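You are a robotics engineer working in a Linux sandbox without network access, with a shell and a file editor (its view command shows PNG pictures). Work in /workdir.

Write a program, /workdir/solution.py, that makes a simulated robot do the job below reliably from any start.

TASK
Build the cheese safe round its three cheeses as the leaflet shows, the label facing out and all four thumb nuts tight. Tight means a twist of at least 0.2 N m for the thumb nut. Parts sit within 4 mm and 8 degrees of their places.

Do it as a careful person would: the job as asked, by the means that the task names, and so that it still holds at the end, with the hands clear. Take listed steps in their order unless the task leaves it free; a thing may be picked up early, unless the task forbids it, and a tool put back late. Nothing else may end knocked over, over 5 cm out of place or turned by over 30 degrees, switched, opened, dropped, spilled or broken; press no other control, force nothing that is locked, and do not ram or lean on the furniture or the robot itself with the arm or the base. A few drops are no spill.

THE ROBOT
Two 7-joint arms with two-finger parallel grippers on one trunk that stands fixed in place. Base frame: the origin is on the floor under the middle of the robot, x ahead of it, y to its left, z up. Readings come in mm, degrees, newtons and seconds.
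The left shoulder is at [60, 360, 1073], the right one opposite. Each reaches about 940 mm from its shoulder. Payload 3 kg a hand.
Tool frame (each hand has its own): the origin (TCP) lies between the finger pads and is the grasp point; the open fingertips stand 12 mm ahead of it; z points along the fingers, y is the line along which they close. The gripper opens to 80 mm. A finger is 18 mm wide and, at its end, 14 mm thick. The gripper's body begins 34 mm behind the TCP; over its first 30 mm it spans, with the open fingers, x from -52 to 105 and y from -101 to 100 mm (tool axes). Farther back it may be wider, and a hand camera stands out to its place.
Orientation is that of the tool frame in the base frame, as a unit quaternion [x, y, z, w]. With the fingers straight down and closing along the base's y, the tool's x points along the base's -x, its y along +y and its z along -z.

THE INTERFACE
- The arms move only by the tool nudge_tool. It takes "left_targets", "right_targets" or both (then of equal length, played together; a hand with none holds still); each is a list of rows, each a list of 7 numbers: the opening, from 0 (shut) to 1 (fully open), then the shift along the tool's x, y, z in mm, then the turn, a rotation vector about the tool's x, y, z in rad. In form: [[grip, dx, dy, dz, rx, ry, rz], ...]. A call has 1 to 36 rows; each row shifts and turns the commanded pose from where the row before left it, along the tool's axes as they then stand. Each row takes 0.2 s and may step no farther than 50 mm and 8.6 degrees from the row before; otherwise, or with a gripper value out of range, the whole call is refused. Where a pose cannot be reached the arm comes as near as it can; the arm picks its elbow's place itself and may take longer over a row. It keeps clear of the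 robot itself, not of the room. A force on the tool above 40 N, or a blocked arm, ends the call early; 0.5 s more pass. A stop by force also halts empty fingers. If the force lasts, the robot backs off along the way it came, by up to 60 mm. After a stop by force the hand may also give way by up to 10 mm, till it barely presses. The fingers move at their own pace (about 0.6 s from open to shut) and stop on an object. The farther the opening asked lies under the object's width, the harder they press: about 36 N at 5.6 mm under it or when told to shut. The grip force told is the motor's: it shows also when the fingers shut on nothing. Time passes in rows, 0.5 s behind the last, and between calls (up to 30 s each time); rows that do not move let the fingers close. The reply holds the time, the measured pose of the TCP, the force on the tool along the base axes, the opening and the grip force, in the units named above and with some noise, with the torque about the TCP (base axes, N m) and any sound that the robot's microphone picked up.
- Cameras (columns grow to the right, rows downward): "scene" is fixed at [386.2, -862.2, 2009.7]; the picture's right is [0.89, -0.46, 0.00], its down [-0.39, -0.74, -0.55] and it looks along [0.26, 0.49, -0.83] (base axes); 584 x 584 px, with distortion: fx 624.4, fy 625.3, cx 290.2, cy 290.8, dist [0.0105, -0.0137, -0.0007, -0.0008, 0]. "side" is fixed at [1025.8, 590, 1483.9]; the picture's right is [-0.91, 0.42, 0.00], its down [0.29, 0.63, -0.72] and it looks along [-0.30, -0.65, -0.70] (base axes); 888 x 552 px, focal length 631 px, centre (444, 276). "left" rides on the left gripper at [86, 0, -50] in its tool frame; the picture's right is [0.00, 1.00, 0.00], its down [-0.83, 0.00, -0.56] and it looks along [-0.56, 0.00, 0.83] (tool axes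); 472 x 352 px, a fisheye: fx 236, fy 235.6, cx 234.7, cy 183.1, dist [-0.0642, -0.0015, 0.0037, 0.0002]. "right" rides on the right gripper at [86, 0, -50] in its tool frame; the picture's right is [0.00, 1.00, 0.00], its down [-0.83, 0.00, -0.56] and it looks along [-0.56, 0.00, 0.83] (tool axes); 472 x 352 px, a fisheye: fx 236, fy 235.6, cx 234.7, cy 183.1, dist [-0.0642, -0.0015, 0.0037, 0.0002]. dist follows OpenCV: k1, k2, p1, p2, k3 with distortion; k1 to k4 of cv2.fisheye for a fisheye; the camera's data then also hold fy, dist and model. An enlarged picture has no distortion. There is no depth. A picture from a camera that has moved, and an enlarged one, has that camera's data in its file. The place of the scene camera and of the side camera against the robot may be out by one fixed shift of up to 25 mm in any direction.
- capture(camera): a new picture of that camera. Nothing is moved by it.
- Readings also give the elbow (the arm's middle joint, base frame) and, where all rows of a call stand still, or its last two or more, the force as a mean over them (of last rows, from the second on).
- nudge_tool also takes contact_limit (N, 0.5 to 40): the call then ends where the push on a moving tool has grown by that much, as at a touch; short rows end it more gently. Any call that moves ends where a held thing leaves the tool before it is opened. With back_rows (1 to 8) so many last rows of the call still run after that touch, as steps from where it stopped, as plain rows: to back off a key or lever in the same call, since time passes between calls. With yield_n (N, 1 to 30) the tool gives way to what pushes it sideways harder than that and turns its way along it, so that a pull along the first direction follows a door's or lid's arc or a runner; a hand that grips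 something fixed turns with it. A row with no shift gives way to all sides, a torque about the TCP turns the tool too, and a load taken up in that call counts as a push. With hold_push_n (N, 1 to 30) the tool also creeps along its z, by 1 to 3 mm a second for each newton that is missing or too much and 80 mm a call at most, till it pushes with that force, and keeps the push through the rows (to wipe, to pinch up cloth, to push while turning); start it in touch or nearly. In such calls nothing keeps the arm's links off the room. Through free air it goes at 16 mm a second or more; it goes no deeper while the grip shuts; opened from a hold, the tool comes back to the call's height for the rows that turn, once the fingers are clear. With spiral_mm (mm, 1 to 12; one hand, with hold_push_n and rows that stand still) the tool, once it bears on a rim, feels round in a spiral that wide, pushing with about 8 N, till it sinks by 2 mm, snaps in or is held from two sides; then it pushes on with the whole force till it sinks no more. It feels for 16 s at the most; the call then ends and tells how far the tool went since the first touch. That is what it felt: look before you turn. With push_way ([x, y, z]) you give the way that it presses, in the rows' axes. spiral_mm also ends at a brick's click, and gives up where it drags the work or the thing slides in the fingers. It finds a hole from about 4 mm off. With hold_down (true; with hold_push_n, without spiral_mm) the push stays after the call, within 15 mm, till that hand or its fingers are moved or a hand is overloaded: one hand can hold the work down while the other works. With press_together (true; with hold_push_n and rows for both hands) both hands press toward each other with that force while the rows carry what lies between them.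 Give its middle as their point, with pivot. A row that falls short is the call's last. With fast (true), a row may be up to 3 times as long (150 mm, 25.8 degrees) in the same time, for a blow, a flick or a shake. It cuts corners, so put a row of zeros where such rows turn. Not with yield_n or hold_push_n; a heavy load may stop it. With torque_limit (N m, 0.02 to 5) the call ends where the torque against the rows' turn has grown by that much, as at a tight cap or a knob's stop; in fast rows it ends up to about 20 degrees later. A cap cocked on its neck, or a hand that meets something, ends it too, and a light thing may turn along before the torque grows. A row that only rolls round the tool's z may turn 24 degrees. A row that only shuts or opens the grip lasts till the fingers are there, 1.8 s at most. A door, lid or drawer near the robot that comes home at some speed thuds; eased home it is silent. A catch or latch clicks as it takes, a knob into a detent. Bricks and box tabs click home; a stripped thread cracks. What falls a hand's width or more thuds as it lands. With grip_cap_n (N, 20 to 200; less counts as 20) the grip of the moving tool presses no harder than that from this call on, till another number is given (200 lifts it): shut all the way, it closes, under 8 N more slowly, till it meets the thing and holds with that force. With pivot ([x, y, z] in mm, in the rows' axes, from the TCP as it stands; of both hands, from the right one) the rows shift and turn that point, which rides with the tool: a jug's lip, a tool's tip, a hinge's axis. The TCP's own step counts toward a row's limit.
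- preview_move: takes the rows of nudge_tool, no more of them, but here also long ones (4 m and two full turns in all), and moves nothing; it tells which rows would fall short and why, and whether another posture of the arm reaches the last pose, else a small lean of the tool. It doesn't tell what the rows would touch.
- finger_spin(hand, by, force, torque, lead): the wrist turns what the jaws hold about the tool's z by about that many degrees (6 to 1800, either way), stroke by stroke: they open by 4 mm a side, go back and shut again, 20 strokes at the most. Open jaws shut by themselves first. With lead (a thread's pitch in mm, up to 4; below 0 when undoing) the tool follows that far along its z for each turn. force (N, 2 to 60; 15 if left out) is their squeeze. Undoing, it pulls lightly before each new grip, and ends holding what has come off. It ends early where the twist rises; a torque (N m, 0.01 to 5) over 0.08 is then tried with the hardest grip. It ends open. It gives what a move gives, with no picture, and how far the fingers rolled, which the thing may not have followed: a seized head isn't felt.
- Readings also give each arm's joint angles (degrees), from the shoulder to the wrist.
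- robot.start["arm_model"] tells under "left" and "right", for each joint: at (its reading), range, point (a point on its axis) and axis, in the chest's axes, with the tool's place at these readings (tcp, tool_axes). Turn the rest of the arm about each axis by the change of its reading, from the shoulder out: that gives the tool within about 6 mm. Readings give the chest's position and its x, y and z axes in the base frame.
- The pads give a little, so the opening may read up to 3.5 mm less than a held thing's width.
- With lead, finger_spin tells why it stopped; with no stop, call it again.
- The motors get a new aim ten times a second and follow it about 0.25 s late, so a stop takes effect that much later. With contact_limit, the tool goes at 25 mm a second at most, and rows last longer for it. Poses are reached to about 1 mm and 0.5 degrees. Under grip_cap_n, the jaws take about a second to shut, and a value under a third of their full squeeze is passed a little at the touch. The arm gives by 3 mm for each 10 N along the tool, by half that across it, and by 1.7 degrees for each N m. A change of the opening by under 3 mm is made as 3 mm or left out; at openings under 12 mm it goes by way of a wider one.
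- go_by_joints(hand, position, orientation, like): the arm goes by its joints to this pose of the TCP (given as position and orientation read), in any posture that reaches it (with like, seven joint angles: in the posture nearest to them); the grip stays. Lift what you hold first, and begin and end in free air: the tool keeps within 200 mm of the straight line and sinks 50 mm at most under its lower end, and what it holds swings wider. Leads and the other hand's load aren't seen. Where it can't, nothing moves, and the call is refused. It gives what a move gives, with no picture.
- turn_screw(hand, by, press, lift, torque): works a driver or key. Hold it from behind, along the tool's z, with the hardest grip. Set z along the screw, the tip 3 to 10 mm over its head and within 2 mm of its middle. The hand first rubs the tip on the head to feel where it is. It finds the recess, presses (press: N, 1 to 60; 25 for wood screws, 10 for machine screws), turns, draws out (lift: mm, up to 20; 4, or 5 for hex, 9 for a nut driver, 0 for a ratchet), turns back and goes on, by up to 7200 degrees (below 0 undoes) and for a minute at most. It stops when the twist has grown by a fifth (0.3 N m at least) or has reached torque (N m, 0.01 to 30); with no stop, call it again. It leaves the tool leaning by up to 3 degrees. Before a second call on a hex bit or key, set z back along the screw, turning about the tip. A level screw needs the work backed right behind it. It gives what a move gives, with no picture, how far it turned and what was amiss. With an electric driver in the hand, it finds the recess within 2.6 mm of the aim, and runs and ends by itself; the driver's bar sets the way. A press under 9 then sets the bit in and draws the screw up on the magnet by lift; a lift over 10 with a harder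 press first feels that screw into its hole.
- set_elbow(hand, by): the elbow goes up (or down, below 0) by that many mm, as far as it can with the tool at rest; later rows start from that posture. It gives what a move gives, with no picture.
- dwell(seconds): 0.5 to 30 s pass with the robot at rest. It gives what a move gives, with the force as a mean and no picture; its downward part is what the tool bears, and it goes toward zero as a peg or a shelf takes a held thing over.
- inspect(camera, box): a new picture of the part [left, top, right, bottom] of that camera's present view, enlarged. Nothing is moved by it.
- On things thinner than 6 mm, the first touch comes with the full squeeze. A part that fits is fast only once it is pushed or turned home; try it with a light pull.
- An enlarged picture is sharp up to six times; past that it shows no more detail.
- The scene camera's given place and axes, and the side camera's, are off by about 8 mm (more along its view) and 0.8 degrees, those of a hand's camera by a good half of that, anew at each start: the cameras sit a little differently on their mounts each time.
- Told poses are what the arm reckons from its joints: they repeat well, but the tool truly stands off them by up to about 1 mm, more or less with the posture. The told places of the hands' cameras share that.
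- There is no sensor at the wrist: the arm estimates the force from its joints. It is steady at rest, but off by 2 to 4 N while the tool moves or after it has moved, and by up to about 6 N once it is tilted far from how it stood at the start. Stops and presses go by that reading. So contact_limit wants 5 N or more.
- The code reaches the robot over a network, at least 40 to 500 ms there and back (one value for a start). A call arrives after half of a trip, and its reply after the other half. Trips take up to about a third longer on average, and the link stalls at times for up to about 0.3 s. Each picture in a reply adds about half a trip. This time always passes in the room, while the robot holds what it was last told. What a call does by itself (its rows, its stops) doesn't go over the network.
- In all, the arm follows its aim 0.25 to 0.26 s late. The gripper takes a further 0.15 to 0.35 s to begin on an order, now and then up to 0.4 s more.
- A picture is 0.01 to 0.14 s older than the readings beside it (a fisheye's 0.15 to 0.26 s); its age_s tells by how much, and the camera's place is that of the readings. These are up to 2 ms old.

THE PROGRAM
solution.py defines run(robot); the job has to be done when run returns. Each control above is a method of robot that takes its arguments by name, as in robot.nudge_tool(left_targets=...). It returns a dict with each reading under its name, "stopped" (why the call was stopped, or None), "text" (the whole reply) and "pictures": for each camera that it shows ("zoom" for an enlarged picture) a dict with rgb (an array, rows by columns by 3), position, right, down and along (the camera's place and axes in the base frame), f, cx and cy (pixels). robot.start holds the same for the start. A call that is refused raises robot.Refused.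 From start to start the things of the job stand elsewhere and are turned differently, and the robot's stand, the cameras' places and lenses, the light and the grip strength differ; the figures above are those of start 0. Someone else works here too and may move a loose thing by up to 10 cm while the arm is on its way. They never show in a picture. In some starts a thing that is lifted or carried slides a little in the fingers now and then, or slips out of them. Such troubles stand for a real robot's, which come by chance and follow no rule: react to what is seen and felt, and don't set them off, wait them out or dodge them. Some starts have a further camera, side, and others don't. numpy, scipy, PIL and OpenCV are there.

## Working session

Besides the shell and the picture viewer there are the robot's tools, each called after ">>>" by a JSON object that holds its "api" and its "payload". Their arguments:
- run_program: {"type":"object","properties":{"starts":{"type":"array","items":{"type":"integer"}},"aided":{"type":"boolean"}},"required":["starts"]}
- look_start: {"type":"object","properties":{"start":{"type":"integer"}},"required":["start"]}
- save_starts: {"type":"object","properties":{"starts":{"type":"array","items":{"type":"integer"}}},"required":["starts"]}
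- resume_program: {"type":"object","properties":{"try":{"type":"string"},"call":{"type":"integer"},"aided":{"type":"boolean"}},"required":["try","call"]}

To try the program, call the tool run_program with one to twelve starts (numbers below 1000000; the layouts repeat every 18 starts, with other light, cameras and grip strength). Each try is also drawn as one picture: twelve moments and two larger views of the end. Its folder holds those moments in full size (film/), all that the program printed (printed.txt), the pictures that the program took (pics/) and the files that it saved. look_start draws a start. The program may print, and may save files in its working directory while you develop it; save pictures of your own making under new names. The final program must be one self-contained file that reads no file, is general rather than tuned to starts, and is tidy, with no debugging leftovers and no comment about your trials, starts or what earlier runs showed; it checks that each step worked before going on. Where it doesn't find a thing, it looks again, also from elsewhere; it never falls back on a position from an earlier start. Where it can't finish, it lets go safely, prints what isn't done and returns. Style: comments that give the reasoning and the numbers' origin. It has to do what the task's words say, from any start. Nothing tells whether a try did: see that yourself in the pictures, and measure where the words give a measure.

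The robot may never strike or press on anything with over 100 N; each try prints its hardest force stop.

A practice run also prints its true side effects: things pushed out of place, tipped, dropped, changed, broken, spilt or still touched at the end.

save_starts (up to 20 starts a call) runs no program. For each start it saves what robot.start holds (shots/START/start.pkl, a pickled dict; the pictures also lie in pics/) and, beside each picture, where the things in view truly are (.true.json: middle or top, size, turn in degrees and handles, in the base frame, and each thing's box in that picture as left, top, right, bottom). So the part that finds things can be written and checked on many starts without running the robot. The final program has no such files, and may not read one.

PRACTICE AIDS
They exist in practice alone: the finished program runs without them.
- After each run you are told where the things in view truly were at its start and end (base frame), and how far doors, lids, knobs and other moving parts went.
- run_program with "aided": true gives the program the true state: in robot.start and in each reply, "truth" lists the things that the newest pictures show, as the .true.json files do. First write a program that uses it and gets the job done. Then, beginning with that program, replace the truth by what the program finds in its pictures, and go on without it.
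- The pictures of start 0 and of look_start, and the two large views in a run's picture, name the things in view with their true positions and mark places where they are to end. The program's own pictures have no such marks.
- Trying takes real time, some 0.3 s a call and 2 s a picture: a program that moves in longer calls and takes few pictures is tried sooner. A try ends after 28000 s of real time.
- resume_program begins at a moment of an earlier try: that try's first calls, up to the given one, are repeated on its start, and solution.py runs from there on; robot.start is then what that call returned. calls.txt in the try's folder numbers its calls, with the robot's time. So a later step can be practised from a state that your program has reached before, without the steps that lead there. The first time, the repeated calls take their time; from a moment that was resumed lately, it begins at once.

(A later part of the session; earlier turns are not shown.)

```bash
cd /workdir/dev; cat finder.py arms.py
```

```text
# ----------------------------------------------------------------------------
# Finding parts whose places are not known
# ----------------------------------------------------------------------------

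# Tone and its spread for each material, measured against the table's tone in
# the same camera, which cancels that camera's colour cast and brightness.
COLOURS = {
    "table": ((0.0, 0.0, 0.0), (0.07, 0.07, 0.9)),
    "wood": ((0.35, -0.19, -0.03), (0.07, 0.1, 0.4)),
    "pale wood": ((0.27, -0.07, 0.36), (0.08, 0.09, 0.4)),
    "cream": ((0.14, 0.11, 0.47), (0.08, 0.08, 0.35)),
    "blue": ((-0.15, 0.31, 0.0), (0.13, 0.15, 0.5)),
    "brass": ((0.32, -0.85, 0.0), (0.2, 0.4, 0.9)),
    "white": ((0.12, 0.19, 0.62), (0.09, 0.1, 0.3)),
    "grey": ((0.11, 0.21, -0.05), (0.07, 0.08, 0.3)),
    "orange": ((0.45, -0.36, 0.26), (0.09, 0.11, 0.3)),
    "dark": ((0.11, 0.24, -0.6), (0.08, 0.1, 0.35)),
}


def tone(rgb):
    """Red against green, blue against green, and green, as logarithms."""
    red, green, blue = np.moveaxis(np.log(rgb + 4), -1, 0)
    return np.stack([red - green, blue - green, green], -1)


def learn_table_tone(view):
    """The table's tone is the commonest one where the table lies in the picture."""
    seen = apply(inverse(view.eye()), lattice((*TABLE_AREA[0], TABLE), (*TABLE_AREA[1], TABLE), 12))
    tones = tone(view.colours(to_pixels(view.lens, seen[view.shows(seen)])[None])[0])
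    alike = np.linalg.norm(tones[:, None, :2] - tones[None, ::10, :2], axis=2) < 0.04
    view.camera.table_tone = np.median(tones[alike[:, alike.sum(0).argmax()]], 0)


def likeness(view, rgb, colour):
    middle, width = COLOURS[colour]
    # In a bright picture the colour's red may lie beyond what the sensor can show.
    red, blue, green = view.camera.table_tone + middle
    expected = tone(np.minimum(np.exp(green + np.array([red, 0, blue])) - 4, 245))
    return np.exp(-0.5 * (((tone(rgb) - expected) / width) ** 2).sum(-1))


class Overhead:
    """All views laid onto one level plane. What lies in that plane agrees
    between them; what lies above or below it smears."""

    def __init__(self, views, height, low, high, pitch, colour):
        xs, ys = np.arange(low[0], high[0], pitch), np.arange(low[1], high[1], pitch)
        self.grid = np.stack(np.meshgrid(xs, ys, height, indexing="ij"), -1)[:, :, 0]
        size = self.grid.shape[:2]
        total, self.colour, self.edges = np.full(size, 1e-9), np.zeros(size), np.zeros((8, *size))
        for view in views:
            seen = apply(inverse(view.eye()), self.grid.reshape(-1, 3))
            pixels = to_pixels(view.lens, seen).reshape(*size, 2)
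            distance = np.linalg.norm(seen, axis=1).reshape(size)
            # Near and steep views count most.
            weight = view.usable(pixels) * (seen[:, 2].reshape(size) > 5) * (view.eye()[2, 3] - height) / distance ** 4
            weight *= view.lens["f"] * 1e6
            if weight.max() <= 0:
                continue
            rgb = view.colours(pixels)
            shades = cv2.GaussianBlur(np.log(rgb + 15), (0, 0), 0.7)
            by_x, by_y = np.gradient(shades, axis=(0, 1))
            for k, angle in enumerate(np.arange(8) * np.pi / 8):
                across = np.linalg.norm(by_x * np.cos(angle) + by_y * np.sin(angle), axis=2)
                along = np.linalg.norm(by_y * np.cos(angle) - by_x * np.sin(angle), axis=2)
                strength = np.maximum(across - along, 0)
                self.edges[k] += weight * cv2.dilate(strength / (strength + 0.06), np.ones((2, 2)))
            self.colour += weight * np.sqrt(likeness(view, rgb, colour))
            total += weight
        self.colour, self.edges = (self.colour / total) ** 2, self.edges / total


def top_face(shape, attitude):
    """Height, inner points, rim points and rim headings of the face that a part shows from above."""
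    height = shape.top + attitude[2, 3] if tilt_of(attitude) < 1 else apply(attitude, shape.hull)[:, 2].max()
    if shape.is_round:
        headings = np.arange(24) * np.pi / 12
        rim = shape.high[0] * np.column_stack([np.cos(headings), np.sin(headings)])
        return height, np.vstack([0.7 * rim, 0.35 * rim[::2]]), rim, headings
    points, directions = shape.seen_from(1000 * attitude[2, :3])
    points, directions = apply(attitude, points), directions @ attitude[:3, :3].T
    inner = apply(attitude, skin_of(grown(shape.boxes, -2.0), spacing=4.0))
    inner = inner[np.abs(inner[:, 2] + 2 - height) < 0.5, :2]
    inner = inner[np.linalg.norm(inner, axis=1) >= shape.bore]
    level = np.flatnonzero((np.abs(points[:, 2] - height) < 0.5) & (np.abs(directions[:, 2]) < 0.1))
    level = level[::1 + len(level) // 120]
    headings = np.arctan2(directions[level, 1], directions[level, 0]) + np.pi / 2
    return height, inner[np.linspace(0, len(inner) - 1, 41).astype(int)], points[level, :2], headings


def candidates(views, shape, low, high, count, attitude=np.eye(4)):
    """Likely poses within an area, with their scores, best first: the part's colour inside
    its top face, edges along that face's rim, and other colours round it and in its bore."""
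    height, inner, rim, headings = top_face(shape, attitude)
    half = np.abs(rim).max(0)
    radius, pitch = np.linalg.norm(half), 3.0 if half.min() > 30 else 2.0
    ring = along_edges(rectangle(*(half + 7), 0), half.sum() / 8)[0][:, :2]
    border = int((radius + 12) / pitch) + 1
    plane = Overhead(views, TABLE + height, np.subtract(low, border * pitch), np.add(high, border * pitch),
                     pitch, shape.colour)
    width = plane.colour.shape[1]
    colour, edges = plane.colour.ravel(), plane.edges.reshape(8, -1)
    core = 2 * int(half.min() / pitch) + 1
    cells = np.argwhere(cv2.blur(plane.colour, (core, core))[border:-border, border:-border] > 0.15) + border
    cells = cells @ (width, 1)
    yaws = [0.0] if shape.is_round else np.arange(0, shape.period, min(np.degrees(2 * pitch / radius), 10))
    hollow = 1 - colour[cells] if shape.bore else 1.0

    def at(points, yaw, among):
        return among[:, None] + np.rint(points @ turn("z", yaw)[:2, :2].T / pitch).astype(int) @ (width, 1)

    scores = np.zeros((len(yaws), len(cells)))
    for row, yaw in zip(scores, yaws):
        filled = hollow * colour[at(inner, yaw, cells)].mean(1) * (1 - 0.8 * colour[at(ring, yaw, cells)].mean(1))
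        best = np.argsort(-filled)[:1500]
        bins = np.rint((headings + np.radians(yaw)) * 8 / np.pi).astype(int) % 8
        row[best] = filled[best] * edges[bins, at(rim, yaw, cells[best])].mean(1) ** 2
    found, places = [], plane.grid.reshape(-1, 3)[cells, :2]
    while len(found) < count and scores.size and scores.max() > 0.003:
        row, column = np.unravel_index(scores.argmax(), scores.shape)
        pose = placed(*places[column], TABLE, yaws[row])
        found.append((pose @ attitude, scores[row, column]))
        scores[:, (np.abs((places - places[column]) @ pose[:2, :2]) < 0.8 * half + 8).all(1)] = 0
    return found


def nearest_turn(pose, yaw, period):
    """The same placing of a part that repeats every `period` degrees, turned as near to `yaw` as it can be."""
    return pose @ turn("z", period * round(wrap(yaw - yaw_of(pose)) / period))


def sighting(view, part):
    """The edges of a board in the view of a camera that may sit far off its told place."""
    best, best_support = None, 0.72
    # A camera that sits higher or lower sees the board smaller or larger.
    for lift in (0, -6, 6, -12, 12, -18, 18):
        for pose, _ in candidates([view], part.shape, part.place[:2] - 50, part.place[:2] + 50, 1, shift(z=lift)):
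            seen = Part(part.kind, nearest_turn(pose, yaw_of(part.pose), 180))
            found = fit([view], {seen: UNBOUND}, reach=6, widths=FROM_AFAR)[seen]
            if found > best_support:
                best, best_support = traces_of([view], [seen], [], 0.6)[0], found
                best.part = part
        if best_support > 0.86:
            break
    return best


def calibrate(traces):
    """Find how the cameras sit on the hands from sightings of the base and the
    roof. Returns the sightings that agree with each other."""
    traces = list(traces)
    while traces:
        priors = {t.part: (t.part.pose, STANDING) for t in traces}
        for window in (300, 30, 3):
            for trace in traces:
                trace.window = window
            solve(traces, priors, calibrate=True)
        worst = max(traces, key=lambda t: np.linalg.norm(t.view.error[:3, 3]))
        if np.linalg.norm(worst.view.error[:3, 3]) < 1.0:    # the arm itself errs by up to 1 mm
            break
        traces.remove(worst)
    return traces


def best_views(part, views, count=3):
    """The views that show the part largest."""
    def size(view):
        seen = apply(view.seen_pose(part), part.shape.skin[::5])
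        return (view.shows(seen) * view.lens["f"] ** 0.5 / np.linalg.norm(seen, axis=1) ** 2).sum()
    return sorted(views, key=size)[-count:]


def overlaps(part, others):
    """Does it take up room that others have? The box round a turned body has empty corners, 0.3 radii deep;
    the lie of a part that has toppled or is propped up is known to about 4 mm."""
    shape = part.shape
    depth = 1 + 0.3 * shape.high[0] if shape.is_round else 4.0 if tilt_of(part.pose) > 3 else 2.5
    for other in others:
        for points, inset in (other.shape.skin, 0), (other.shape.core, 3):
            points = apply(inverse(part.pose) @ other.pose, points)
            if other.kind != "stand" and nearest_box(points, shape.bulk, 1.0) < inset - depth:
                return True
    return False


def ground_at(place, others):
    """The height of the highest flat thing at a place."""
    heights = [TABLE]
    for other in others:
        spot = apply(inverse(other.pose), place)[:2]
        heights += [other.place[2] + (STAND_FLOOR if other.kind == "stand" else high[2])
                    for low, high in other.shape.boxes if ((low[:2] < spot) & (spot < high[:2])).all()]
    return max(heights)


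def make_out(guess, views, others):
    """Fit a part in each way in which it may rest about there: level, or propped up by something. Returns
    the best fit and its support. A loose fit finds edges more easily, so it has to be better by a margin."""
    shape, yaw, ground = guess.shape, yaw_of(guess.pose), ground_at(guess.middle, others)
    if shape.is_round:
        level = [np.eye(4), turn("x", 180)]
        propped = [np.eye(4)] + [turn("z", heading) @ turn("x", 100) for heading in range(0, 360, 30)]
    else:
        # A post's grooves and a short panel's length are easily mistaken by a quarter turn.
        quarters = 4 if shape.bore else 2 if guess.has_fallen and guess.kind == "short panel" else 1
        level = [turn("z", 90 * quarter) @ turn("x", 90 * guess.has_fallen) for quarter in range(quarters)]
        propped = [turn(axis, degrees) @ lie for lie in level[:2] for axis in "xy" for degrees in (-20, -8, 8, 20)]
    # Over the base, a part may also have dropped into its seat or be caught on the rods.
    seats = TABLE + np.array([FLOOR, EAVES, ROD_TOP - 6, ROD_TOP]) if max(ground, guess.place[2]) > TABLE + 15 else []
    if guess.kind in PANELS and not guess.has_fallen:   # it can't stand on anything high
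        ground, seats = min(ground, TABLE + DECK), []
    fits = []
    for attitudes, heights, sigma, margin in ((level, {TABLE, ground, *seats}, STANDING, 0),
                                              (propped, {TABLE, ground}, PROPPED, 0.08)):
        for attitude, height in product(attitudes, heights):
            part = Part(guess.kind, placed(*guess.middle[:2], height, yaw) @ shape.resting(attitude), shape=shape)
            support = fit(views, {part: sigma}, others, 8 if shape.is_round else 14, FROM_AFAR)[part]
            if apply(part.pose, shape.hull)[:, 2].min() > TABLE - 6 and not overlaps(part, others):
                fits.append((part, support - margin))
    return max(fits, key=lambda found: found[1], default=(guess, 0.0))


def likely_places(part, views, area, others):
    """Where a missing part may be, standing or toppled, likeliest first."""
    kind = part.kind
    ways = [(SHAPES[kind], np.eye(4))]
    if kind in TOPPLED:
        ways.append((TOPPLED[kind], TOPPLED[kind].resting(turn("x", 90))))
    heights = {0, 16, 16 * min(round((part.place[2] - TABLE) / 16), 10)}    # no higher than the rods
    found = [(Part(kind, pose, shape=shape), score) for (shape, attitude), height in product(ways, heights)
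             for pose, score in candidates(views, shape, *area, 7, raised(attitude, height))]
    if not part.has_fallen:     # right below, in its slot or seat, it hardly stands out
        found.append((Part(kind, placed(*part.place, yaw_of(part.pose))), 0.2))
    tried = [other for other in others if other.kind == kind]
    for guess, _ in sorted(found, key=lambda pair: -pair[1])[:24]:
        if not any(np.linalg.norm((guess.middle - other.middle)[:2]) < 10 and guess.has_fallen == other.has_fallen
                   for other in tried):
            tried.append(guess)
            guess, support = make_out(guess, best_views(guess, views), others)
            if support > 0.4:
                yield guess


def bluntness(views, panel):
    """A panel's two lower corners are cut off by 3 mm: right in them, the colour isn't that of the wood farther in."""
    changes = []
    for view, end in product(views, (-1, 1)):
        pose = view.seen_pose(panel)
        face = 3 * np.sign(inverse(pose)[1, 3])
        pair = apply(pose, [(end * (panel.shape.high[0] - inward), face, inward) for inward in (0.8, 4)])
        if view.shows(pair).all():
            corner, wood = np.log(view.colours(to_pixels(view.lens, pair)[None])[0] + 15)
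            changes.append(np.linalg.norm(corner - wood))
    return np.mean(changes or [0.5])


def oriented(found, last, views):
    """The outline doesn't tell a part's front, so it counts as having turned as little as can be
    since its last pose. A panel that lies has its foot at the blunter corners."""
    pose = found.pose
    if isinstance(found.shape, FlatPanel):
        ends = pose, pose @ shift(z=PANEL_HEIGHT) @ turn("y", 180)
        return max(ends, key=lambda end: bluntness(views, Part(found.kind, end)))
    return pose if found.shape is TOPPLED["post"] else nearest_turn(pose, yaw_of(last), found.shape.period)


# ----------------------------------------------------------------------------
# The arms
# ----------------------------------------------------------------------------

class Mishap(Exception):
    """Something did not go as planned; the step looks again and starts over."""


def tool_pose(x, y, z, yaw, tilt=0.0, lean=0.0):
    """Fingers down with the camera's side heading to `yaw`, then tilted about
    the tool's y and leaned about its x. These six numbers are a 'stance'."""
    return placed(x, y, z, yaw) @ turn("x", 180) @ turn("y", tilt) @ turn("x", lean)


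class Arm:
    def __init__(self, name, start):
        self.name, self.side = name, 1 if name == "left" else -1
        self.shoulder = np.array([60.0, 360.0 * self.side, 1073.0])
        # Out of the other arm's way, and 600 mm from the shoulder: at about 520 the upper arm stands upright,
        # where the first and third joints lose their hold on each other.
        self.rest = tool_pose(640, 470, 1020, 180) if name == "left" else tool_pose(630, -540, 1020, 180)
        self.held = self.grip = None
        self.bound_for, self.misses = self.rest, []     # its latest goal, and those after which something went wrong
        self.opening = 80.0         # as asked; `width` is as measured
        self.read(start)
        self.camera = Camera(name, start["pictures"][name], self.pose)

    def read(self, reply, rows=None):
        """`aim` is the commanded pose, from which the next rows count. The tool sticks and slips
        about it by 0.4 mm at random, so after rows that ran through, a reading corrects it only in part."""
        axes = Rotation.from_quat(reply[self.name + "_orientation"]).as_matrix()
        self.pose = frame(reply[self.name + "_position"], axes)
        self.width = reply[self.name + "_gripper_width"]
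        self.squeeze = reply[self.name + "_grip_force"]
        self.force = np.array(reply[self.name + "_contact_force"])
        self.moment = np.array(reply[self.name + "_moment"])
        self.joints = reply[self.name + "_joint angles"]
        if rows is None:
            self.aim = self.pose
        else:
            for row in rows:
                self.aim = self.aim @ from_step(np.array(row[1:]))
            self.aim = between(self.aim, self.pose, 0.6 if np.abs(self.force).max() < 4 else 0.0)

    @property
    def span(self):
        """How far apart the fingers are, or are about to be."""
        return self.grip.width if self.held else self.opening

    def pinches(self, grip):
        """Is something of the grip's width between the fingers? The pads give by up to 3.5 mm."""
        return grip.width - 4.5 < self.width < grip.width + 2.5 and self.squeeze > 2

    def easy_yaw(self, place):
        """The middle of the 310 degrees that the wrist can turn through there."""
        x, y = np.moveaxis(np.asarray(place)[..., :2] - self.shoulder[:2], -1, 0)
        return 180 + np.degrees(np.arctan2(y, x)) - 45 * self.side

    def twist(self, pose):
        return wrap(yaw_of(pose) - self.easy_yaw(pose[:3, 3]))

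    def stance(self, pose):
        _, pitch, roll = Rotation.from_matrix(pose[:3, :3]).as_euler("ZYX", degrees=True)
        return np.r_[pose[:3, 3], self.easy_yaw(pose[:3, 3]) + self.twist(pose), -pitch, wrap(roll - 180)]

    def spare_reach(self, places, fingers=-UP):
        """From the arm model: the wrist's middle lies 207 mm behind the TCP and
        88 mm aside, and stays within 719 mm of the shoulder."""
        wrist = places - 207 * fingers - self.shoulder
        return 719 - np.hypot((wrist * fingers).sum(-1), np.linalg.norm(np.cross(wrist, fingers), axis=-1) - 88)

    def reaches(self, pose, spare=8.0):
        return self.spare_reach(pose[:3, 3], pose[:3, 2]) >= spare and abs(self.twist(pose)) < 145

    def bend(self, places, fingers):
        """By how many degrees the fingers stay steeper than the forearm, with the elbow upright; a turn to the side
        counts for a third. In line with the forearm, the wrist flips over. From the arm model: the upper arm is
        327 long, the forearm 393, and its axis dips 12 degrees more than its chord."""
        outward = (places - self.shoulder) * (1, 1, 0)
        outward /= np.linalg.norm(outward, axis=-1, keepdims=True)
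        ahead, aside = (fingers * outward).sum(-1), np.cross(fingers, outward)[..., 2]
        span = np.clip(719 - self.spare_reach(places, fingers), 300, 719)
        drop = self.shoulder[2] - places[..., 2] + 207 * fingers[..., 2] + 88 * ahead
        dip = np.arcsin(drop / span) + np.arccos((span ** 2 + 393 ** 2 - 327 ** 2) / (2 * 393 * span)) + np.radians(12)
        return np.degrees(-ahead * np.sin(dip) - fingers[..., 2] * np.cos(dip) + np.abs(aside) / 3)

    def want_of_bend(self, pose):
        return max(25 - self.bend(pose[:3, 3], pose[:3, 2]), 0)

    def misses_at(self, pose):
        return sum(distance < 25 and angle < 20 for distance, angle in (gap(pose, miss) for miss in self.misses))

    def is_at_ease(self, pose):
        """Neither nearly stretched nor near the upright."""
        return self.reaches(pose, 15) and np.linalg.norm((pose[:3, 3] - self.shoulder)[:2]) > 575

    def within_reach(self, pose, spare=4.0):
        """The pose, drawn level towards the shoulder as far as need be."""
        inward = (self.shoulder - pose[:3, 3]) * (1, 1, 0)
        poses = (frame(share * inward) @ pose for share in np.arange(0, 0.6, 0.004))
        return next((p for p in poses if self.spare_reach(p[:3, 3], p[:3, 2]) >= spare), pose)

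    def climb(self, pose, height):
        """Poses from this one up to a height, straight up as far as the arm is long enough."""
        rise = max(height - pose[2, 3], 0)
        return [pose] + [self.within_reach(shift(z=z) @ pose) for z in np.linspace(0, rise, int(rise / 44 + 1.99))[1:]]

    def route(self, poses, step, degrees):
        """Poses from here through the given ones, no more than a step apart."""
        route, stance = [self.aim], self.stance(self.aim)
        for pose in poses:
            way = self.stance(pose) - stance
            count = int(np.ceil(max(np.linalg.norm(way[:3]) / step, np.linalg.norm(way[3:]) / degrees, 1e-6)))
            route += [tool_pose(*(stance + way * (i + 1) / count)) for i in range(count)]
            stance = stance + way
        return route

    def rows(self, poses, step, degrees=8.0):
        return self.rows_along(self.route(poses, step, degrees))

    def rows_along(self, route):
        return [[self.opening / 80, *map(float, to_step(inverse(a) @ b))] for a, b in zip(route, route[1:])]

    def still(self, count):
        return [[self.opening / 80] + [0.0] * 6] * count

    def roll(self, degrees, step=23.9):
        """Rows that only roll about the fingers, clockwise from above; they may be 24 degrees long."""
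        count = max(1, int(np.ceil(abs(degrees) / step)))
        return [[self.opening / 80] + [0.0] * 5 + [float(np.radians(degrees / count))]] * count


class Rig:
    """Moves and pictures; keeps the arms' readings up to date."""

    def __init__(self, robot):
        self.robot = robot
        self.left, self.right = self.arms = Arm("left", robot.start), Arm("right", robot.start)

    def play(self, rows, **options):
        """Play {arm: rows} together. Returns why they were stopped, if they were."""
        count = max(map(len, rows.values()))
        for first in range(0, count, 36):
            now = {arm: (own + arm.still(count - len(own)))[first:first + 36] for arm, own in rows.items()}
            reply = self.robot.nudge_tool(**{arm.name + "_targets": own for arm, own in now.items()}, **options)
            stopped = reply["stopped"] or next((key for key in reply if "out of reach" in key), None)
            for arm, own in now.items():
                arm.read(reply, None if stopped else own)
            if stopped:
                return stopped
        return None

    def move(self, routes, step=45.0, settle=0):
        """Move {arm: poses} through free air, a load at 150 mm/s at most; `settle` still rows let the arms come to rest."""
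        stopped = self.play({arm: arm.rows(poses, min(step, 30) if arm.held else step) + arm.still(settle)
                             for arm, poses in routes.items()})
        if stopped:
            raise Mishap(stopped)
        for arm, poses in routes.items():
            if arm.held and not arm.pinches(arm.grip):
                raise Mishap(f"the {arm.held.kind} has left the fingers")
            distance, angle = gap(arm.pose, poses[-1])
            if distance > 6 or angle > 3:
                raise Mishap(f"the {arm.name} arm ended {distance:.0f} mm and {angle:.0f} degrees off its aim")

    def can_follow(self, arm, poses):
        route = arm.route(poses, 45, 8)
        route = [route[i] for i in np.linspace(0, len(route) - 1, min(len(route), 36)).astype(int)]
        reply = self.robot.preview_move(**{arm.name + "_targets": arm.rows_along(route)})
        return arm.name + " hand would fall short" not in reply

    def go_by_joints(self, arm, goal, posture):
        try:
            arm.read(self.robot.go_by_joints(hand=arm.name, position=goal[:3, 3].tolist(), like=posture,
                                             orientation=Rotation.from_matrix(goal[:3, :3]).as_quat().tolist()))
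        except self.robot.Refused:
            print(f"The {arm.name} arm keeps its posture.")

    def picture(self, arm):
        picture = self.robot.capture(camera=arm.name)["pictures"][arm.name]
        return View(picture, arm.camera, arm.width)

    def enlarged(self, arm, points, margin=6.0):
        """An enlarged picture round these points and `margin` mm more, or None if they are out of view."""
        lens = arm.camera.lens
        seen = apply(inverse(arm.pose @ arm.camera.mount), points)
        seen = seen[seen[:, 2] > np.cos(np.radians(52)) * np.linalg.norm(seen, axis=1)]
        if not len(seen):
            return None
        pixels = to_pixels(lens, seen)
        border = margin * lens["f"] / np.linalg.norm(seen, axis=1)[:, None]
        low, high = (pixels - border).min(0), (pixels + border).max(0)
        # Six times is the most that shows more detail: a box of 472 / 6 pixels.
        half = np.maximum((high - low) / 2, 39)
        size = np.array([472, 352])
        box = np.r_[np.maximum((low + high) / 2 - half, 0), np.minimum((low + high) / 2 + half, size)]
        if (box[2:] - box[:2]).min() < 20:
            return None
        picture = self.robot.inspect(camera=arm.name, box=[int(b) for b in box])["pictures"]["zoom"]
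        return View(picture, arm.camera, arm.width)
```

```bash
cd /workdir/dev; cat routes.py; sed -n 1,200p bench.py
```

```text
# ----------------------------------------------------------------------------
# Routes for sliding and for carrying
# ----------------------------------------------------------------------------

ROOM = ((200, -1100), (1300, 900))      # more than the hands can reach


def hand_and_load(opening, held=None):
    return np.vstack([hand_skin(opening)] + ([apply(held.pose, held.shape.skin)] if held else []))


def clearance(tool, opening, cloud, held=None):
    """How near the hand, and what it holds, come to the cloud's points (up to 25 mm)."""
    least = nearest_box(apply(inverse(tool), cloud), hand_boxes(opening), 25.0)
    if held:
        least = nearest_box(apply(inverse(tool @ held.pose), cloud), held.shape.bulk, least)
    return least


def table_clearance(tool, opening, held=None):
    return nearest_box(apply(tool, hand_and_load(opening, held)), TABLE_BLOCK, 25.0)


def room_map(things, area):
    """A function that tells how far points are, seen from above, from the things and from the area's border."""
    low, high = np.array(area)
    free = np.pad(np.ones((high - low) // 2, np.uint8), 1)

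    def cells(points):
        index = ((points[..., :2] - low) / 2 + 1).astype(int).clip(0, np.array(free.shape) - 1)
        return index[..., 0], index[..., 1]

    free[cells(things)] = 0
    distances = 2 * cv2.distanceTransform(free, cv2.DIST_L2, 5)
    return lambda points: distances[cells(points)]


def ticks_through(place, low, high):
    """Lattice lines 10 mm apart, in x and in y, that cover an area and cross at the place; and its index among them."""
    before = np.maximum(np.ceil((place[:2] - low) / 10), 0).astype(int)
    return [np.arange(p - 10 * n, max(p, end) + 10, 10) for p, n, end in zip(place, before, high)], tuple(before)


def cheapest_route(where, toll, first, goal_cost):
    """Search a lattice of three dimensions, in which a step costs its length by `where` times
    the toll. Returns `where` along the way from the node `first` to the best goal, or None."""
    number = np.arange(toll.size).reshape(toll.shape)
    nodes, links = np.argwhere(np.isfinite(toll)), []
    for move in lattice((-1, -1, -1), (1, 1, 1), 1)[:13].astype(int):   # the other 13 are their opposites
        inner = nodes[((nodes + move >= 0) & (nodes + move < toll.shape)).all(1)]
        a, b = tuple(inner.T), tuple((inner + move).T)
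        cost = np.linalg.norm(where[a] - where[b], axis=1) * (toll[a] + toll[b]) / 2
        links.append(np.column_stack([number[a], number[b], cost])[np.isfinite(cost)])
    links = np.vstack(links)
    graph = coo_matrix((links[:, 2], links[:, :2].T.astype(int)), shape=(toll.size,) * 2)
    cost, before = dijkstra(graph, directed=False, indices=number[first], return_predecessors=True)
    cost += goal_cost.ravel()
    route = [cost.argmin()]
    while before[route[-1]] >= 0:
        route.append(before[route[-1]])
    return where.reshape(toll.size, -1)[route[::-1]] if np.isfinite(cost.min()) else None


def slide_route(arm, part, grip, cloud, overhang, turns, goal_cost):
    """Slide a flat part with the hand at this grip. Returns its moves, each counted from where it is now, on the
    cheapest way to a good goal; or None. goal_cost takes a function that carries a point of the part to all poses
    of the lattice, and their yaws. It may jut out over the table's front edge. A degree of turn counts as 2 mm."""
    (start, half), tool = part.footprint(), part.pose @ grip.pose
    (xs, ys), first = ticks_through(part.middle, np.add(TABLE_AREA[0], 40), TABLE_AREA[1])
    x, y, yaws = np.meshgrid(xs, ys, yaw_of(start) + turns, indexing="ij")
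    cos, sin = np.cos(np.radians(yaws)), np.sin(np.radians(yaws))

    def carried(point):
        u, v, w = apply(inverse(start) @ part.pose, point)
        return np.stack([x + cos * u - sin * v, y + sin * u + cos * v, np.full(x.shape, TABLE + w)], -1)

    def room_for(points, pose, above, area):
        room = room_map(cloud[cloud[:, 2] > above], area)
        return np.min([room(carried(point)) for point in apply(pose, points)], 0)

    outline = np.vstack([along_edges(rectangle(*half, 0), 12)[0], lattice((*-half, 0), (*half, 0), 300)])
    own_room = room_for(outline, inverse(part.pose) @ start, 0, np.subtract(TABLE_AREA, [(overhang, 0), (0, 0)]))
    # It may have come to rest against something, so for its first 30 mm it may brush along that.
    leaving = np.hypot(x - start[0, 3], y - start[1, 3]) + 2 * np.abs(turns) < 31
    span = grip.opening / 2 + 14
    fingers = lattice((-9, -span, 0), (9, span, 0), 200)
    body = np.vstack([lattice((-35, -104, -34), (35, 104, -34), 35), lattice((-52, 0, -40), (110, 0, -40), 27),
                      lattice((0, -104, -150), (0, 104, -150), 35)])
    room = np.min([np.where(leaving, own_room.clip(3.1), own_room),
                   room_for(fingers, grip.pose, tool[2, 3] - 15, TABLE_AREA),
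                   room_for(body, grip.pose, apply(tool, body)[:, 2].min() - 6, ROOM) - 14], 0)
    places = carried(grip.pose[:3, 3])
    pointing = carried(apply(grip.pose, UP)) - places
    twist = arm.easy_yaw(tool[:3, 3]) + arm.twist(tool) + turns - arm.easy_yaw(places)
    possible = (room > 3) & (arm.spare_reach(places, pointing) > 6) & (arm.bend(places, pointing) > 0) & (np.abs(twist) < 145)
    toll = np.where(possible, 1 + 150 / room.clip(3) ** 2, np.inf)
    first += (np.abs(turns).argmin(),)
    toll[first] = 1
    route = cheapest_route(np.stack([x, y, 2 * yaws], -1), toll, first,
                           np.where(room > 6, goal_cost(carried, yaws), np.inf))
    return None if route is None else [placed(*node[:2], TABLE, node[2] / 2) @ inverse(start) for node in route]


def least_heights(body, xs, ys, stages, cloud):
    """How high the TCP has to be at each place and in each stage of its turn for the body's
    points to pass 4 mm over the table, and 8 mm over or 15 mm beside all that stands on it."""
    low = np.array([xs[0], ys[0]]) - 350
    grid = np.stack(np.meshgrid(np.arange(low[0], xs[-1] + 350, 5), np.arange(low[1], ys[-1] + 350, 5),
                                indexing="ij"), -1)
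    skyline = (TABLE + 4) * ((grid > TABLE_BLOCK[0, 0, :2]) & (grid < TABLE_BLOCK[0, 1, :2])).all(-1)
    cells = np.rint((cloud[:, :2] - low) / 5).astype(int).clip(0, np.array(skyline.shape) - 1)
    np.maximum.at(skyline, tuple(cells.T), cloud[:, 2] + 8)
    skyline = cv2.dilate(skyline, cv2.getStructuringElement(cv2.MORPH_ELLIPSE, (7, 7)))
    width = skyline.shape[1]
    nodes = (70 + 2 * np.arange(len(xs)))[:, None, None] * width + (70 + 2 * np.arange(len(ys)))[:, None]
    heights = []
    for angles in stages:
        points = apply(tool_pose(0, 0, 0, *angles), body)
        points = points[np.argsort(points[:, 2])]
        offsets, lowest = np.unique(np.rint(points[:, :2] / 5).astype(int) @ (width, 1), return_index=True)
        heights.append((skyline.ravel()[nodes + offsets] - points[lowest, 2]).max(-1))
    return np.stack(heights, -1)


def carry_route(arm, goal, cloud):
    """Poses that keep the load low, over bare table and away from its edge, so that a slip does least harm."""
    part, start, end = arm.held, arm.stance(arm.aim), arm.stance(goal)
    stages = np.linspace(start[3:], end[3:], int(np.linalg.norm(end[3:] - start[3:]) / 7.9) + 2)
    (xs, ys), first = ticks_through(start, np.minimum(start, end)[:2] - 120, np.maximum(start, end)[:2] + 120)
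    floor = min(start[2], end[2])
    x, y, stage = np.meshgrid(xs, ys, np.arange(len(stages)), indexing="ij")
    z = np.maximum(least_heights(hand_and_load(arm.span, part), xs, ys, stages, cloud), floor)
    places, tools = np.stack([x, y, z], -1), [tool_pose(0, 0, 0, *angles) for angles in stages]
    load = places + [apply(tool @ part.pose, part.shape.middle) for tool in tools]
    spare = np.stack([arm.spare_reach(places[:, :, i], tool[:3, 2]) for i, tool in enumerate(tools)], -1)
    # A falling part can hit what is within its own size. It rolls by 100 mm or so: from 110 to 190 mm
    # inside the edge, it stays both on the table and within reach.
    size = np.linalg.norm(part.shape.high)
    toll = (1 + (z - floor) / 20 + 3 * (1 - room_map(cloud, ROOM)(load) / size).clip(0)
            + (np.abs(load[..., 0] - TABLE_AREA[0][0] - 150) - 40).clip(0) / 20
            + 30 * ((spare < 8) | (np.abs(stages[:, 0] - arm.easy_yaw(places)) > 150)))
    goal_cost = np.full(toll.shape, np.inf)
    goal_cost[np.abs(xs - end[0]).argmin(), np.abs(ys - end[1]).argmin(), -1] = 0
    route = cheapest_route(np.concatenate([places, 8.0 * stage[..., None]], -1), toll, (*first, 0), goal_cost)
    route[-1, :2] = end[:2]
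    # It rises early: dropped right beside an obstacle, a tall part would topple onto it.
    way = np.r_[0, np.linalg.norm(np.diff(route[:, :2], axis=0), axis=1).cumsum()]
    ahead = way - way[:, None]
    route[:, 2] = np.where((ahead > -21) & (ahead < 21 + 0.6 * part.shape.high[2]), route[:, 2], 0).max(1)
    route[[0, -1], 2] = np.maximum(route[[0, -1], 2], (start[2], end[2]))
    return [tool_pose(*node[:3], *stages[round(node[3] / 8)]) for node in [*route[:-1:2], route[-1]]] + [goal]


# ----------------------------------------------------------------------------
# The bench: what stands where, and moving among it
# ----------------------------------------------------------------------------

class Failure(Exception):
    """The job cannot go on."""


def freedom(part):
    if part.hand:
        return SUNK if part.kind == "nut" else GRIPPED_ROUND if part.shape.is_round else GRIPPED
    return STANDING_ROUND if part.shape.is_round and not part.has_fallen else STANDING


# Stances (x, y, z, yaw) of the left and right hand for a look round the table.
# They are high above everything, and far enough apart in yaw to tell a shift
# of the camera on its hand from a shift of what it sees.
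LOOK_ROUND = [((590, 250, 1080, 180), (610, -260, 1080, 180)),
              ((660, -20, 1020, 180), (740, -330, 1010, 110)),
              ((720, 90, 1010, 90), (680, -480, 1010, 180)),
              ((720, 330, 1010, 110), (760, -330, 1010, 270))]

# Joint angles at the arms' rest, from the arm model. With the elbow upright, fingers that point forwards and down
# come in line with the forearm, where the wrist flips and runs into its ends; these keep them 15 degrees off it.
UPRIGHT = [-15, 12, 0, 113, 0, 55, -15]
ELBOW_RIGHT = [80, 47, -90, 107, 50, 79, -45]
ELBOW_LEFT = [-81, 35, 83, 108, -37, 72, 13]


class Grip:
    """A way to hold a part: the tool's pose in the part's frame, the part's width there, and how far the
    fingertips go down beside it. The hand looks from `hover` mm back; the open fingers have `margin` to each side."""

    def __init__(self, pose, width, depth, hover=45.0, drawback=0.0, settled=None, shut=0.0, margin=6.5):
        self.pose, self.width, self.depth, self.hover, self.drawback = pose, width, depth, hover, drawback
        self.opening, self.shut = width + 2 * margin, shut
        self.settled = pose if settled is None else settled     # once the pads have lined the part up


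class Bench(Rig):
    def __init__(self, robot):
        super().__init__(robot)
        self.parts = []
        self.lost = []          # those of them that have to be searched for

    def all_of(self, *kinds):
        return [part for part in self.parts if part.kind in kinds]

    @property
    def base(self):
        return self.all_of("base")[0]

    def built(self):
        return [part for part in self.parts if part.seat is not None]

    def pose_of(self, part):
        return getattr(self, part.hand).pose @ part.pose if part.hand else part.pose

    def in_room(self, arm=None):
        """The parts that stand free, and the one that this arm holds."""
        return [part for part in self.parts if part.hand in (None, arm and arm.name)]

    def cloud(self, without=()):
        """Points on all that stands free; the one on the floor is there for an empty table."""
        return np.vstack([np.zeros(3)] + [apply(p.pose, p.shape.skin) for p in self.in_room() if p not in without])

    def follow(self, leader):
        """The base and what is built on it go together: where one of them is tells where all are."""
        pose = self.base.pose if leader.seat is None else leader.pose @ inverse(leader.seat)
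        self.base.pose = placed(*pose[:3, 3], yaw_of(pose))
        for part in self.built():
            part.pose = self.base.pose @ part.seat

    def look(self, arm, part, reach=6.0, sigma=None):
        """Enlarge a part and fit its pose. Returns whether it is there; if not, its pose stays as it was."""
        view, before = self.enlarged(arm, apply(part.pose, part.shape.skin), reach + 4), part.pose
        if tilt_of(before) < 1:
            part.pose = placed(*part.place, yaw_of(before))
        if view and fit([view], {part: freedom(part) if sigma is None else sigma}, self.in_room(arm), reach)[part] > 0.45:
            return True
        part.pose = before
        return False

    # -- moving

    def way(self, arm, goal, cloud):
        """Straight there if that is clear, but a load only for a short way. Else a load
        is kept low, and an empty hand goes up, across and down, no higher than need be."""
        def clear(poses):
            return all(clearance(pose, arm.span, cloud, arm.held) > 12
                       and table_clearance(pose, arm.span, arm.held) > 4 for pose in poses)

        distance, angle = gap(arm.pose, goal)
        short = not arm.held or np.linalg.norm(goal[:2, 3] - arm.pose[:2, 3]) < 60
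        if distance < 15 and angle < 10 or short and clear(arm.route([goal], 12, 8)):
            return [goal]
        if arm.held:
            return [arm.within_reach(pose) for pose in arm.route(carry_route(arm, goal, cloud), 29, 8)[1:-1]] + [goal]
        for height in max(arm.aim[2, 3], goal[2, 3]) + np.arange(0, 330, 15):
            up, down = arm.climb(arm.aim, height), arm.climb(goal, height)[::-1]
            if height > 1130 or clear(arm.route([up[-1], down[0]], 12, 8)[len(arm.route([up[-1]], 12, 8)) - 1:]):
                break
        return up[1:] + down

    def travel(self, arm, goal, opening=None, make_room=True):
        """Go there past whatever stands between, while the other arm gets out of the way."""
        if opening is not None:
            arm.opening = opening
        arm.bound_for = goal
        goals, other = {arm: goal}, self.left if arm is self.right else self.right
        if make_room and not other.held and gap(other.pose, other.rest)[0] > 20:
            goals[other] = other.rest
        cloud = self.cloud()
        self.move({mover: self.checked_way(mover, aim, cloud) for mover, aim in goals.items()}, settle=1)

    def checked_way(self, arm, goal, cloud):
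        """With a tilted hand, a way can run the wrist into its ends. Then the arm changes over by its joints,
        so high that its load may sink by 50 mm and still clear the rods."""
        poses = self.way(arm, goal, cloud)
        if max(arm.aim[2, 2], goal[2, 2]) < -np.cos(np.radians(15)) or self.can_follow(arm, poses):
            return poses
        for height in (1110, 1030):
            if self.can_follow(arm, arm.climb(arm.aim, height)):
                self.move({arm: arm.climb(arm.aim, height)})
                self.go_by_joints(arm, arm.climb(goal, 1110)[-1], UPRIGHT)
                break
        return self.way(arm, goal, cloud)

    def feel(self, arm, goal, limit=7.0, step=5.0):
        """Go slowly to the goal and stop at a touch. Returns how far before the goal that came, 0 if none did.
        The stop comes 0.25 s late, which adds about 4 N for each mm of a step: short steps where a touch is likely."""
        stopped = self.play({arm: arm.rows([goal], step) + arm.still(1)}, contact_limit=limit)
        if stopped and "as much as was asked" not in stopped:
            raise Mishap(stopped)
        return gap(arm.pose, goal)[0] if stopped else 0.0

    def take_posture(self, arm, posture=UPRIGHT, slack=45):
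        """Passing near the upright, the upper arm winds up bit by bit, which swings the elbow to one side."""
        has_flipped = arm.joints[5] < 0
        if (abs(arm.joints[2] - posture[2]) > slack or has_flipped) and not arm.held:
            self.travel(arm, arm.rest, make_room=False)
            self.go_by_joints(arm, arm.within_reach(raised(arm.rest, 40)), posture)

    def set_opening(self, arm, opening):
        arm.opening = opening
        self.play({arm: arm.still(1)})

    # -- taking and leaving

    def rate_grips(self, arm, part, grips):
        """The cost of the best grip, and that grip or None. It has most room for the
        fingers and least turn of the wrist, and hasn't gone wrong before."""
        cloud, best, least = self.cloud([part]), None, np.inf
        for grip in grips:
            tool = part.pose @ grip.pose
            way_in = [tool @ shift(z=-back) for back in np.linspace(grip.hover, 0, 3)]
            if (grip.drawback < least and arm.reaches(tool) and arm.reaches(way_in[0], 2)
                    and table_clearance(tool, grip.opening) > 1):
                room = min(clearance(pose, grip.opening, cloud) for pose in way_in)
                cost = grip.drawback + 40 / max(room, 0.1) + abs(arm.twist(tool)) / 90 + 3 * arm.misses_at(way_in[0]) ** 2
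                if room > 1.5 and cost < least:
                    best, least = grip, cost
        return least, best

    def best_grip(self, arm, part, grips):
        return self.rate_grips(arm, part, grips)[1]

    def approach(self, arm, part, grips):
        """Look at the part from just before it, again if it isn't quite where it was; then
        bring the open fingers round it. Returns the grip, or None if this arm has none."""
        for _ in range(5):
            grip, before = self.best_grip(arm, part, grips), part.pose
            if grip is None:
                return None
            self.travel(arm, part.pose @ grip.pose @ shift(z=-grip.hover), grip.opening)
            # A toppled panel shows only its edge from here; the search has seen it better.
            if not (part.kind in PANELS and part.has_fallen or self.look(arm, part)):
                self.lost.append(part)
                raise Mishap(f"the {part.kind} isn't where it was")
            if gap(before, part.pose)[0] < 8 and self.best_grip(arm, part, [grip]):
                self.reach_round(arm, part, grip)
                return grip
        raise Mishap(f"the {part.kind} can't be made out from close by")

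    def reach_round(self, arm, part, grip):
        goal = part.pose @ grip.pose
        self.move({arm: [goal @ shift(z=-grip.depth - 5)]})
        if self.feel(arm, goal) > 2.5:
            self.move({arm: [goal @ shift(z=-grip.hover)]})
            raise Mishap(f"the fingers met something on their way round the {part.kind}")

    def close_on(self, arm, part, grip):
        """Shut the fingers and check by their opening that the part is between them."""
        self.set_opening(arm, grip.shut)
        if not arm.pinches(grip):
            width = arm.width
            self.set_opening(arm, grip.opening)
            self.move({arm: [arm.pose @ shift(z=-grip.hover)]})
```

```bash
cd /workdir/dev; sed -n 200,420p bench.py
```

```text
            self.move({arm: [arm.pose @ shift(z=-grip.hover)]})
            raise Mishap(f"the fingers stopped at {width:.0f} mm, not on the {part.kind}")
        # The pads line the part up across them; along them it stays where it was.
        off = to_step(inverse(arm.pose) @ part.pose @ grip.pose) * (1, 0, 1, 0, 1, 0)
        part.pose, part.hand = from_step(off) @ inverse(grip.settled), arm.name
        arm.held, arm.grip = part, grip

    def take(self, arm, part, grips):
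        """Returns the grip, or None if this arm has none."""
        if part.home is None:
            part.home = part.pose
        try:
            grip = self.approach(arm, part, grips)
            if grip:
                self.close_on(arm, part, grip)
        except Mishap:
            if part.has_fallen:     # it may lie otherwise than it seemed to
                self.lost.append(part)
            raise
        return grip

    def leave(self, arm):
        """From now on the held part counts as standing where it is."""
        part, arm.held = arm.held, None
        part.pose, part.hand = arm.pose @ part.pose, None

    def let_go(self, arm):
        if arm.held:
            self.leave(arm)
        self.set_opening(arm, arm.grip.opening)
        self.move({arm: [arm.within_reach(arm.aim @ shift(z=-arm.grip.hover))]}, settle=1)

    def lift(self, arm, height):
        self.move({arm: [arm.within_reach(raised(arm.aim, height))]}, step=20)

    def tool_for(self, arm, pose, height=0.0):
        """Where the tool has to be for the held part to be this high over a pose."""
        return raised(pose, height) @ inverse(arm.held.pose)

    def put_down(self, arm, pose):
        """Set the held part down and see where it has come to rest."""
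        part = arm.held
        self.travel(arm, self.tool_for(arm, pose, 20))
        with suppress(Mishap):      # if it can't be made out in the fingers, it goes all the way by feel
            self.check_hold(arm)
            self.move({arm: [self.tool_for(arm, pose, 5)]})
        self.feel(arm, self.tool_for(arm, pose, -0.7), step=2.0)
        self.let_go(arm)
        part.pose = part.home = pose
        if tilt_of(pose) > 1 or part.shape is not SHAPES[part.kind] or not self.look(arm, part):
            self.lost.append(part)
            self.find_lost()

    def view_of_held(self, arm):
        return self.enlarged(arm, apply(self.pose_of(arm.held), arm.held.shape.skin), 16)

    def check_hold(self, arm, sigma=None):
        """See how the part sits in the fingers now. Returns by how many degrees it has swung."""
        part, before = arm.held, arm.held.pose
        if fit_held(self.view_of_held(arm), part, freedom(part) if sigma is None else sigma, self.in_room(arm)) < 0.45:
            part.pose = before
            raise Mishap(f"the {part.kind} doesn't sit in the fingers as it did")
        return gap(before, part.pose)[1]

    def against_table(self, arm, tool):
        """A pose near this one, and on the way to it, with bare table under the held part and behind
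        its foot: wood doesn't show against wood. The lines of sight lean by 27 degrees."""
        room, offsets = room_map(self.cloud(), TABLE_AREA), lattice((-200, -200, 0), (260, 400, 0), 20)
        backdrop, places = apply(tool, lattice((-140, -30, 0), (0, 30, 0), 20)), tool[:3, 3] + offsets
        cost = (1.5 * np.linalg.norm(offsets, axis=1) + 0.5 * np.linalg.norm((places - arm.pose[:3, 3])[:, :2], axis=1)
                + 4 * (110 - room(places)).clip(0))
        return next((frame(offset) @ tool for offset in offsets[np.argsort(cost)]
                     if room(backdrop + offset).min() > 18 and arm.is_at_ease(frame(offset) @ tool)), tool)

    def best_lie(self, arm):
        """How the held part can be set down with the fingers closing level and the hand off the table: as nearly
        upright as can be. A round part rolls to rest from any lean; a tall one has to settle upright, or else lie."""
        part = arm.held
        steady = np.degrees(np.arctan2(0.7 * part.shape.high[1], part.shape.middle[2]))
        attitudes = [tool_pose(0, 0, 0, 0, tilt) @ frame(axes=part.pose[:3, :3]) for tilt in sorted(range(-77, 78), key=abs)]
        for attitude in sorted(attitudes, key=lambda attitude: tilt_of(attitude) // 2.5):
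            lean = tilt_of(attitude)
            lie = part.shape.resting(attitude if lean > 2.5 else np.eye(4))
            if ((part.shape.is_round or lean < max(steady, 2.5) or abs(lean - 90) < 2.5)
                    and table_clearance(self.tool_for(arm, shift(800, 0, TABLE) @ lie), arm.grip.opening) > 1):
                return lie
        raise Failure(f"the {part.kind} can't be set down as it is held")

    def free_spots(self, arm, keep_clear):
        """Poses for the held part, on the table or the slate, that the right arm reaches too; the roomiest
        first. A part that is going to lie is stood up best from there if its top points to the right."""
        def awkwardness(pose):
            tool = self.tool_for(arm, pose)
            return abs(arm.twist(tool)) + 10 * arm.want_of_bend(tool) + 300 * pose[1, 2] * (tilt_of(pose) > 45)

        part, lie, cloud = arm.held, self.best_lie(arm), self.cloud()
        things, slate = np.vstack([cloud, keep_clear]), self.all_of("slate")[0]
        on_table = lattice((600, -300, TABLE), (800, 100, TABLE), 10)
        on_slate = apply(slate.pose, lattice((-90, 0, SLATE_TOP), (90, 0, SLATE_TOP), 10))
        room = np.r_[room_map(things, ROOM)(on_table).clip(0, 90),
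                     room_map(things[things[:, 2] > TABLE + SLATE_TOP + 2], ROOM)(on_slate).clip(0, 75) - 25]
        spots = np.vstack([on_table, on_slate])
        merit = np.minimum(room, spots[:, 0] - 570) - np.linalg.norm(spots - self.pose_of(part)[:3, 3], axis=1) / 30
        for spot in spots[np.argsort(-merit)]:
            if min(each.spare_reach(spot + 15 * UP) for each in (arm, self.right)) > 15:
                for pose in sorted((placed(*spot, yaw) @ lie for yaw in range(0, 360, 30)), key=awkwardness):
                    tool = self.tool_for(arm, pose, 9)
                    way = [raised(tool, 15), *(tool @ shift(z=-back) for back in np.linspace(0, arm.grip.hover, 4))]
                    if not arm.misses_at(tool) and clearance(tool, arm.grip.opening, cloud, part) > 8 and all(
                            arm.reaches(each, 12) and arm.want_of_bend(each) < 15 and clearance(each, 80, cloud) > 8
                            for each in way):
                        yield pose

    def free_spot(self, arm, keep_clear=np.zeros((0, 3))):
        spots = list(islice(self.free_spots(arm, keep_clear), 12))
        if not spots:
            raise Failure(f"there is no room to put the {arm.held.kind} down")
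        return next((spot for spot in spots if self.can_follow(arm, [self.tool_for(arm, spot)])), spots[0])

    # -- things that are not where they were

    def lookout(self, arm, pose):
        """A place to look from, as far over this pose as need be; an empty hand opens wide, so that it hides least."""
        if not arm.held:
            arm.opening = 80.0
        cloud = self.cloud()
        for height in range(60 if arm.held else 0, 300, 20):
            stand = arm.within_reach(raised(pose, height), 20)
            if clearance(stand, arm.span, cloud, arm.held) > 15:
                break
        return stand

    def views_round(self, part, close):
        """Three pictures by the nearer arm: enlarged ones from close by, yet over all loose parts, or wide ones."""
        place = part.middle
        arm = min(self.arms, key=lambda arm: np.linalg.norm(place - arm.shoulder))
        self.take_posture(arm)
        height, views = max(place[2], TABLE + 25) + 130 if close else 1010, []
        for twist in np.array([100, 0, -100]) * (1 if arm.twist(arm.aim) > 0 else -1):
            self.travel(arm, self.lookout(arm, tool_pose(*place[:2], height, arm.easy_yaw(place) + twist) @ shift(50)))
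            views.append(self.enlarged(arm, apply(part.pose, part.shape.skin), 25) if close else self.picture(arm))
        return [view for view in views if view]

    def look_from(self, stances):
        cloud = self.cloud()
        self.move({arm: self.way(arm, self.lookout(arm, tool_pose(*stance)), cloud)
                   for arm, stance in zip(self.arms, stances)}, settle=2)
        return [self.picture(arm) for arm in self.arms]

    def search(self, part):
        """Look round the part's last place, then over the whole table, and check each likely place from close by."""
        gone = [self.base, *self.built()] if part is self.base or part.seat is not None else []
        others = [other for other in self.in_room() if other not in gone + self.lost]
        for attempt in range(4):
            if attempt % 2:
                stances = np.add(LOOK_ROUND, np.array([-4, 20, 0, 10]) * (attempt - 1))
                views, area = [view for pair in stances for view in self.look_from(pair)], TABLE_AREA
            else:
                views, area = self.views_round(part, close=False), (part.middle[:2] - 170, part.middle[:2] + 170)
            best, most = None, 0.5
            for guess in islice(likely_places(part, views, area, others), 3):
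                close = self.views_round(guess, close=True)
                found, support = make_out(guess, close, others)
                if support > most:
                    best, most = (found.shape, oriented(found, part.pose, close)), support
                if support > 0.62:      # chance alone gives up to 0.5
                    break
            if best:
                part.shape, part.pose = best
                return self.follow(part)
        raise Failure(f"the {part.kind} is not to be found")

    def find_lost(self):
        while self.lost:
            self.search(self.lost[0])
            self.lost = [part for part in self.lost if part is not self.lost[0]]

    def withdraw(self, arm, least=0):
        """Rise gently, by `least` mm or more, until the hand and its load are clear of everything."""
        def room(pose):
            return min(clearance(pose, arm.span, cloud, arm.held), table_clearance(pose, arm.span, arm.held) + 5)

        cloud = self.cloud(self.lost)
        height = next((height for height in range(least, 200, 5) if room(raised(arm.aim, height)) >= 12), 200)
        for _ in range(3):
            if height >= 3:
                height = self.feel(arm, arm.within_reach(raised(arm.aim, height)), limit=12.0)

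    def get_clear(self):
        """After a mishap: open the empty hands, note what has left the fingers, and rise off the work."""
        self.play({arm: arm.still(2) for arm in self.arms})
        for arm in self.arms:
            is_open = arm.squeeze <= 2
            if arm.held and not arm.pinches(arm.grip):
                self.lost.append(arm.held)
                self.leave(arm)
                is_open = False
            if arm.held or is_open:
                self.withdraw(arm)
            else:
                self.set_opening(arm, arm.grip.opening)
                self.withdraw(arm, int(arm.grip.hover))

    def stand_down(self):
        """Put back whatever is still held, by feel, and take the hands away."""
        with suppress(Mishap, self.robot.Refused):
            self.get_clear()
        for arm in self.arms:
            with suppress(Mishap, Failure, self.robot.Refused):
                if arm.held:
                    spot = arm.held.home
                    tool = self.tool_for(arm, spot)
                    if not arm.reaches(tool) or table_clearance(tool, arm.grip.opening) < 1:
                        spot = self.free_spot(arm)
                    self.travel(arm, self.tool_for(arm, spot, 35), make_room=False)
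                    self.feel(arm, self.tool_for(arm, spot, -10), step=2.0)
                    self.let_go(arm)
                self.travel(arm, arm.rest, make_room=False)
```

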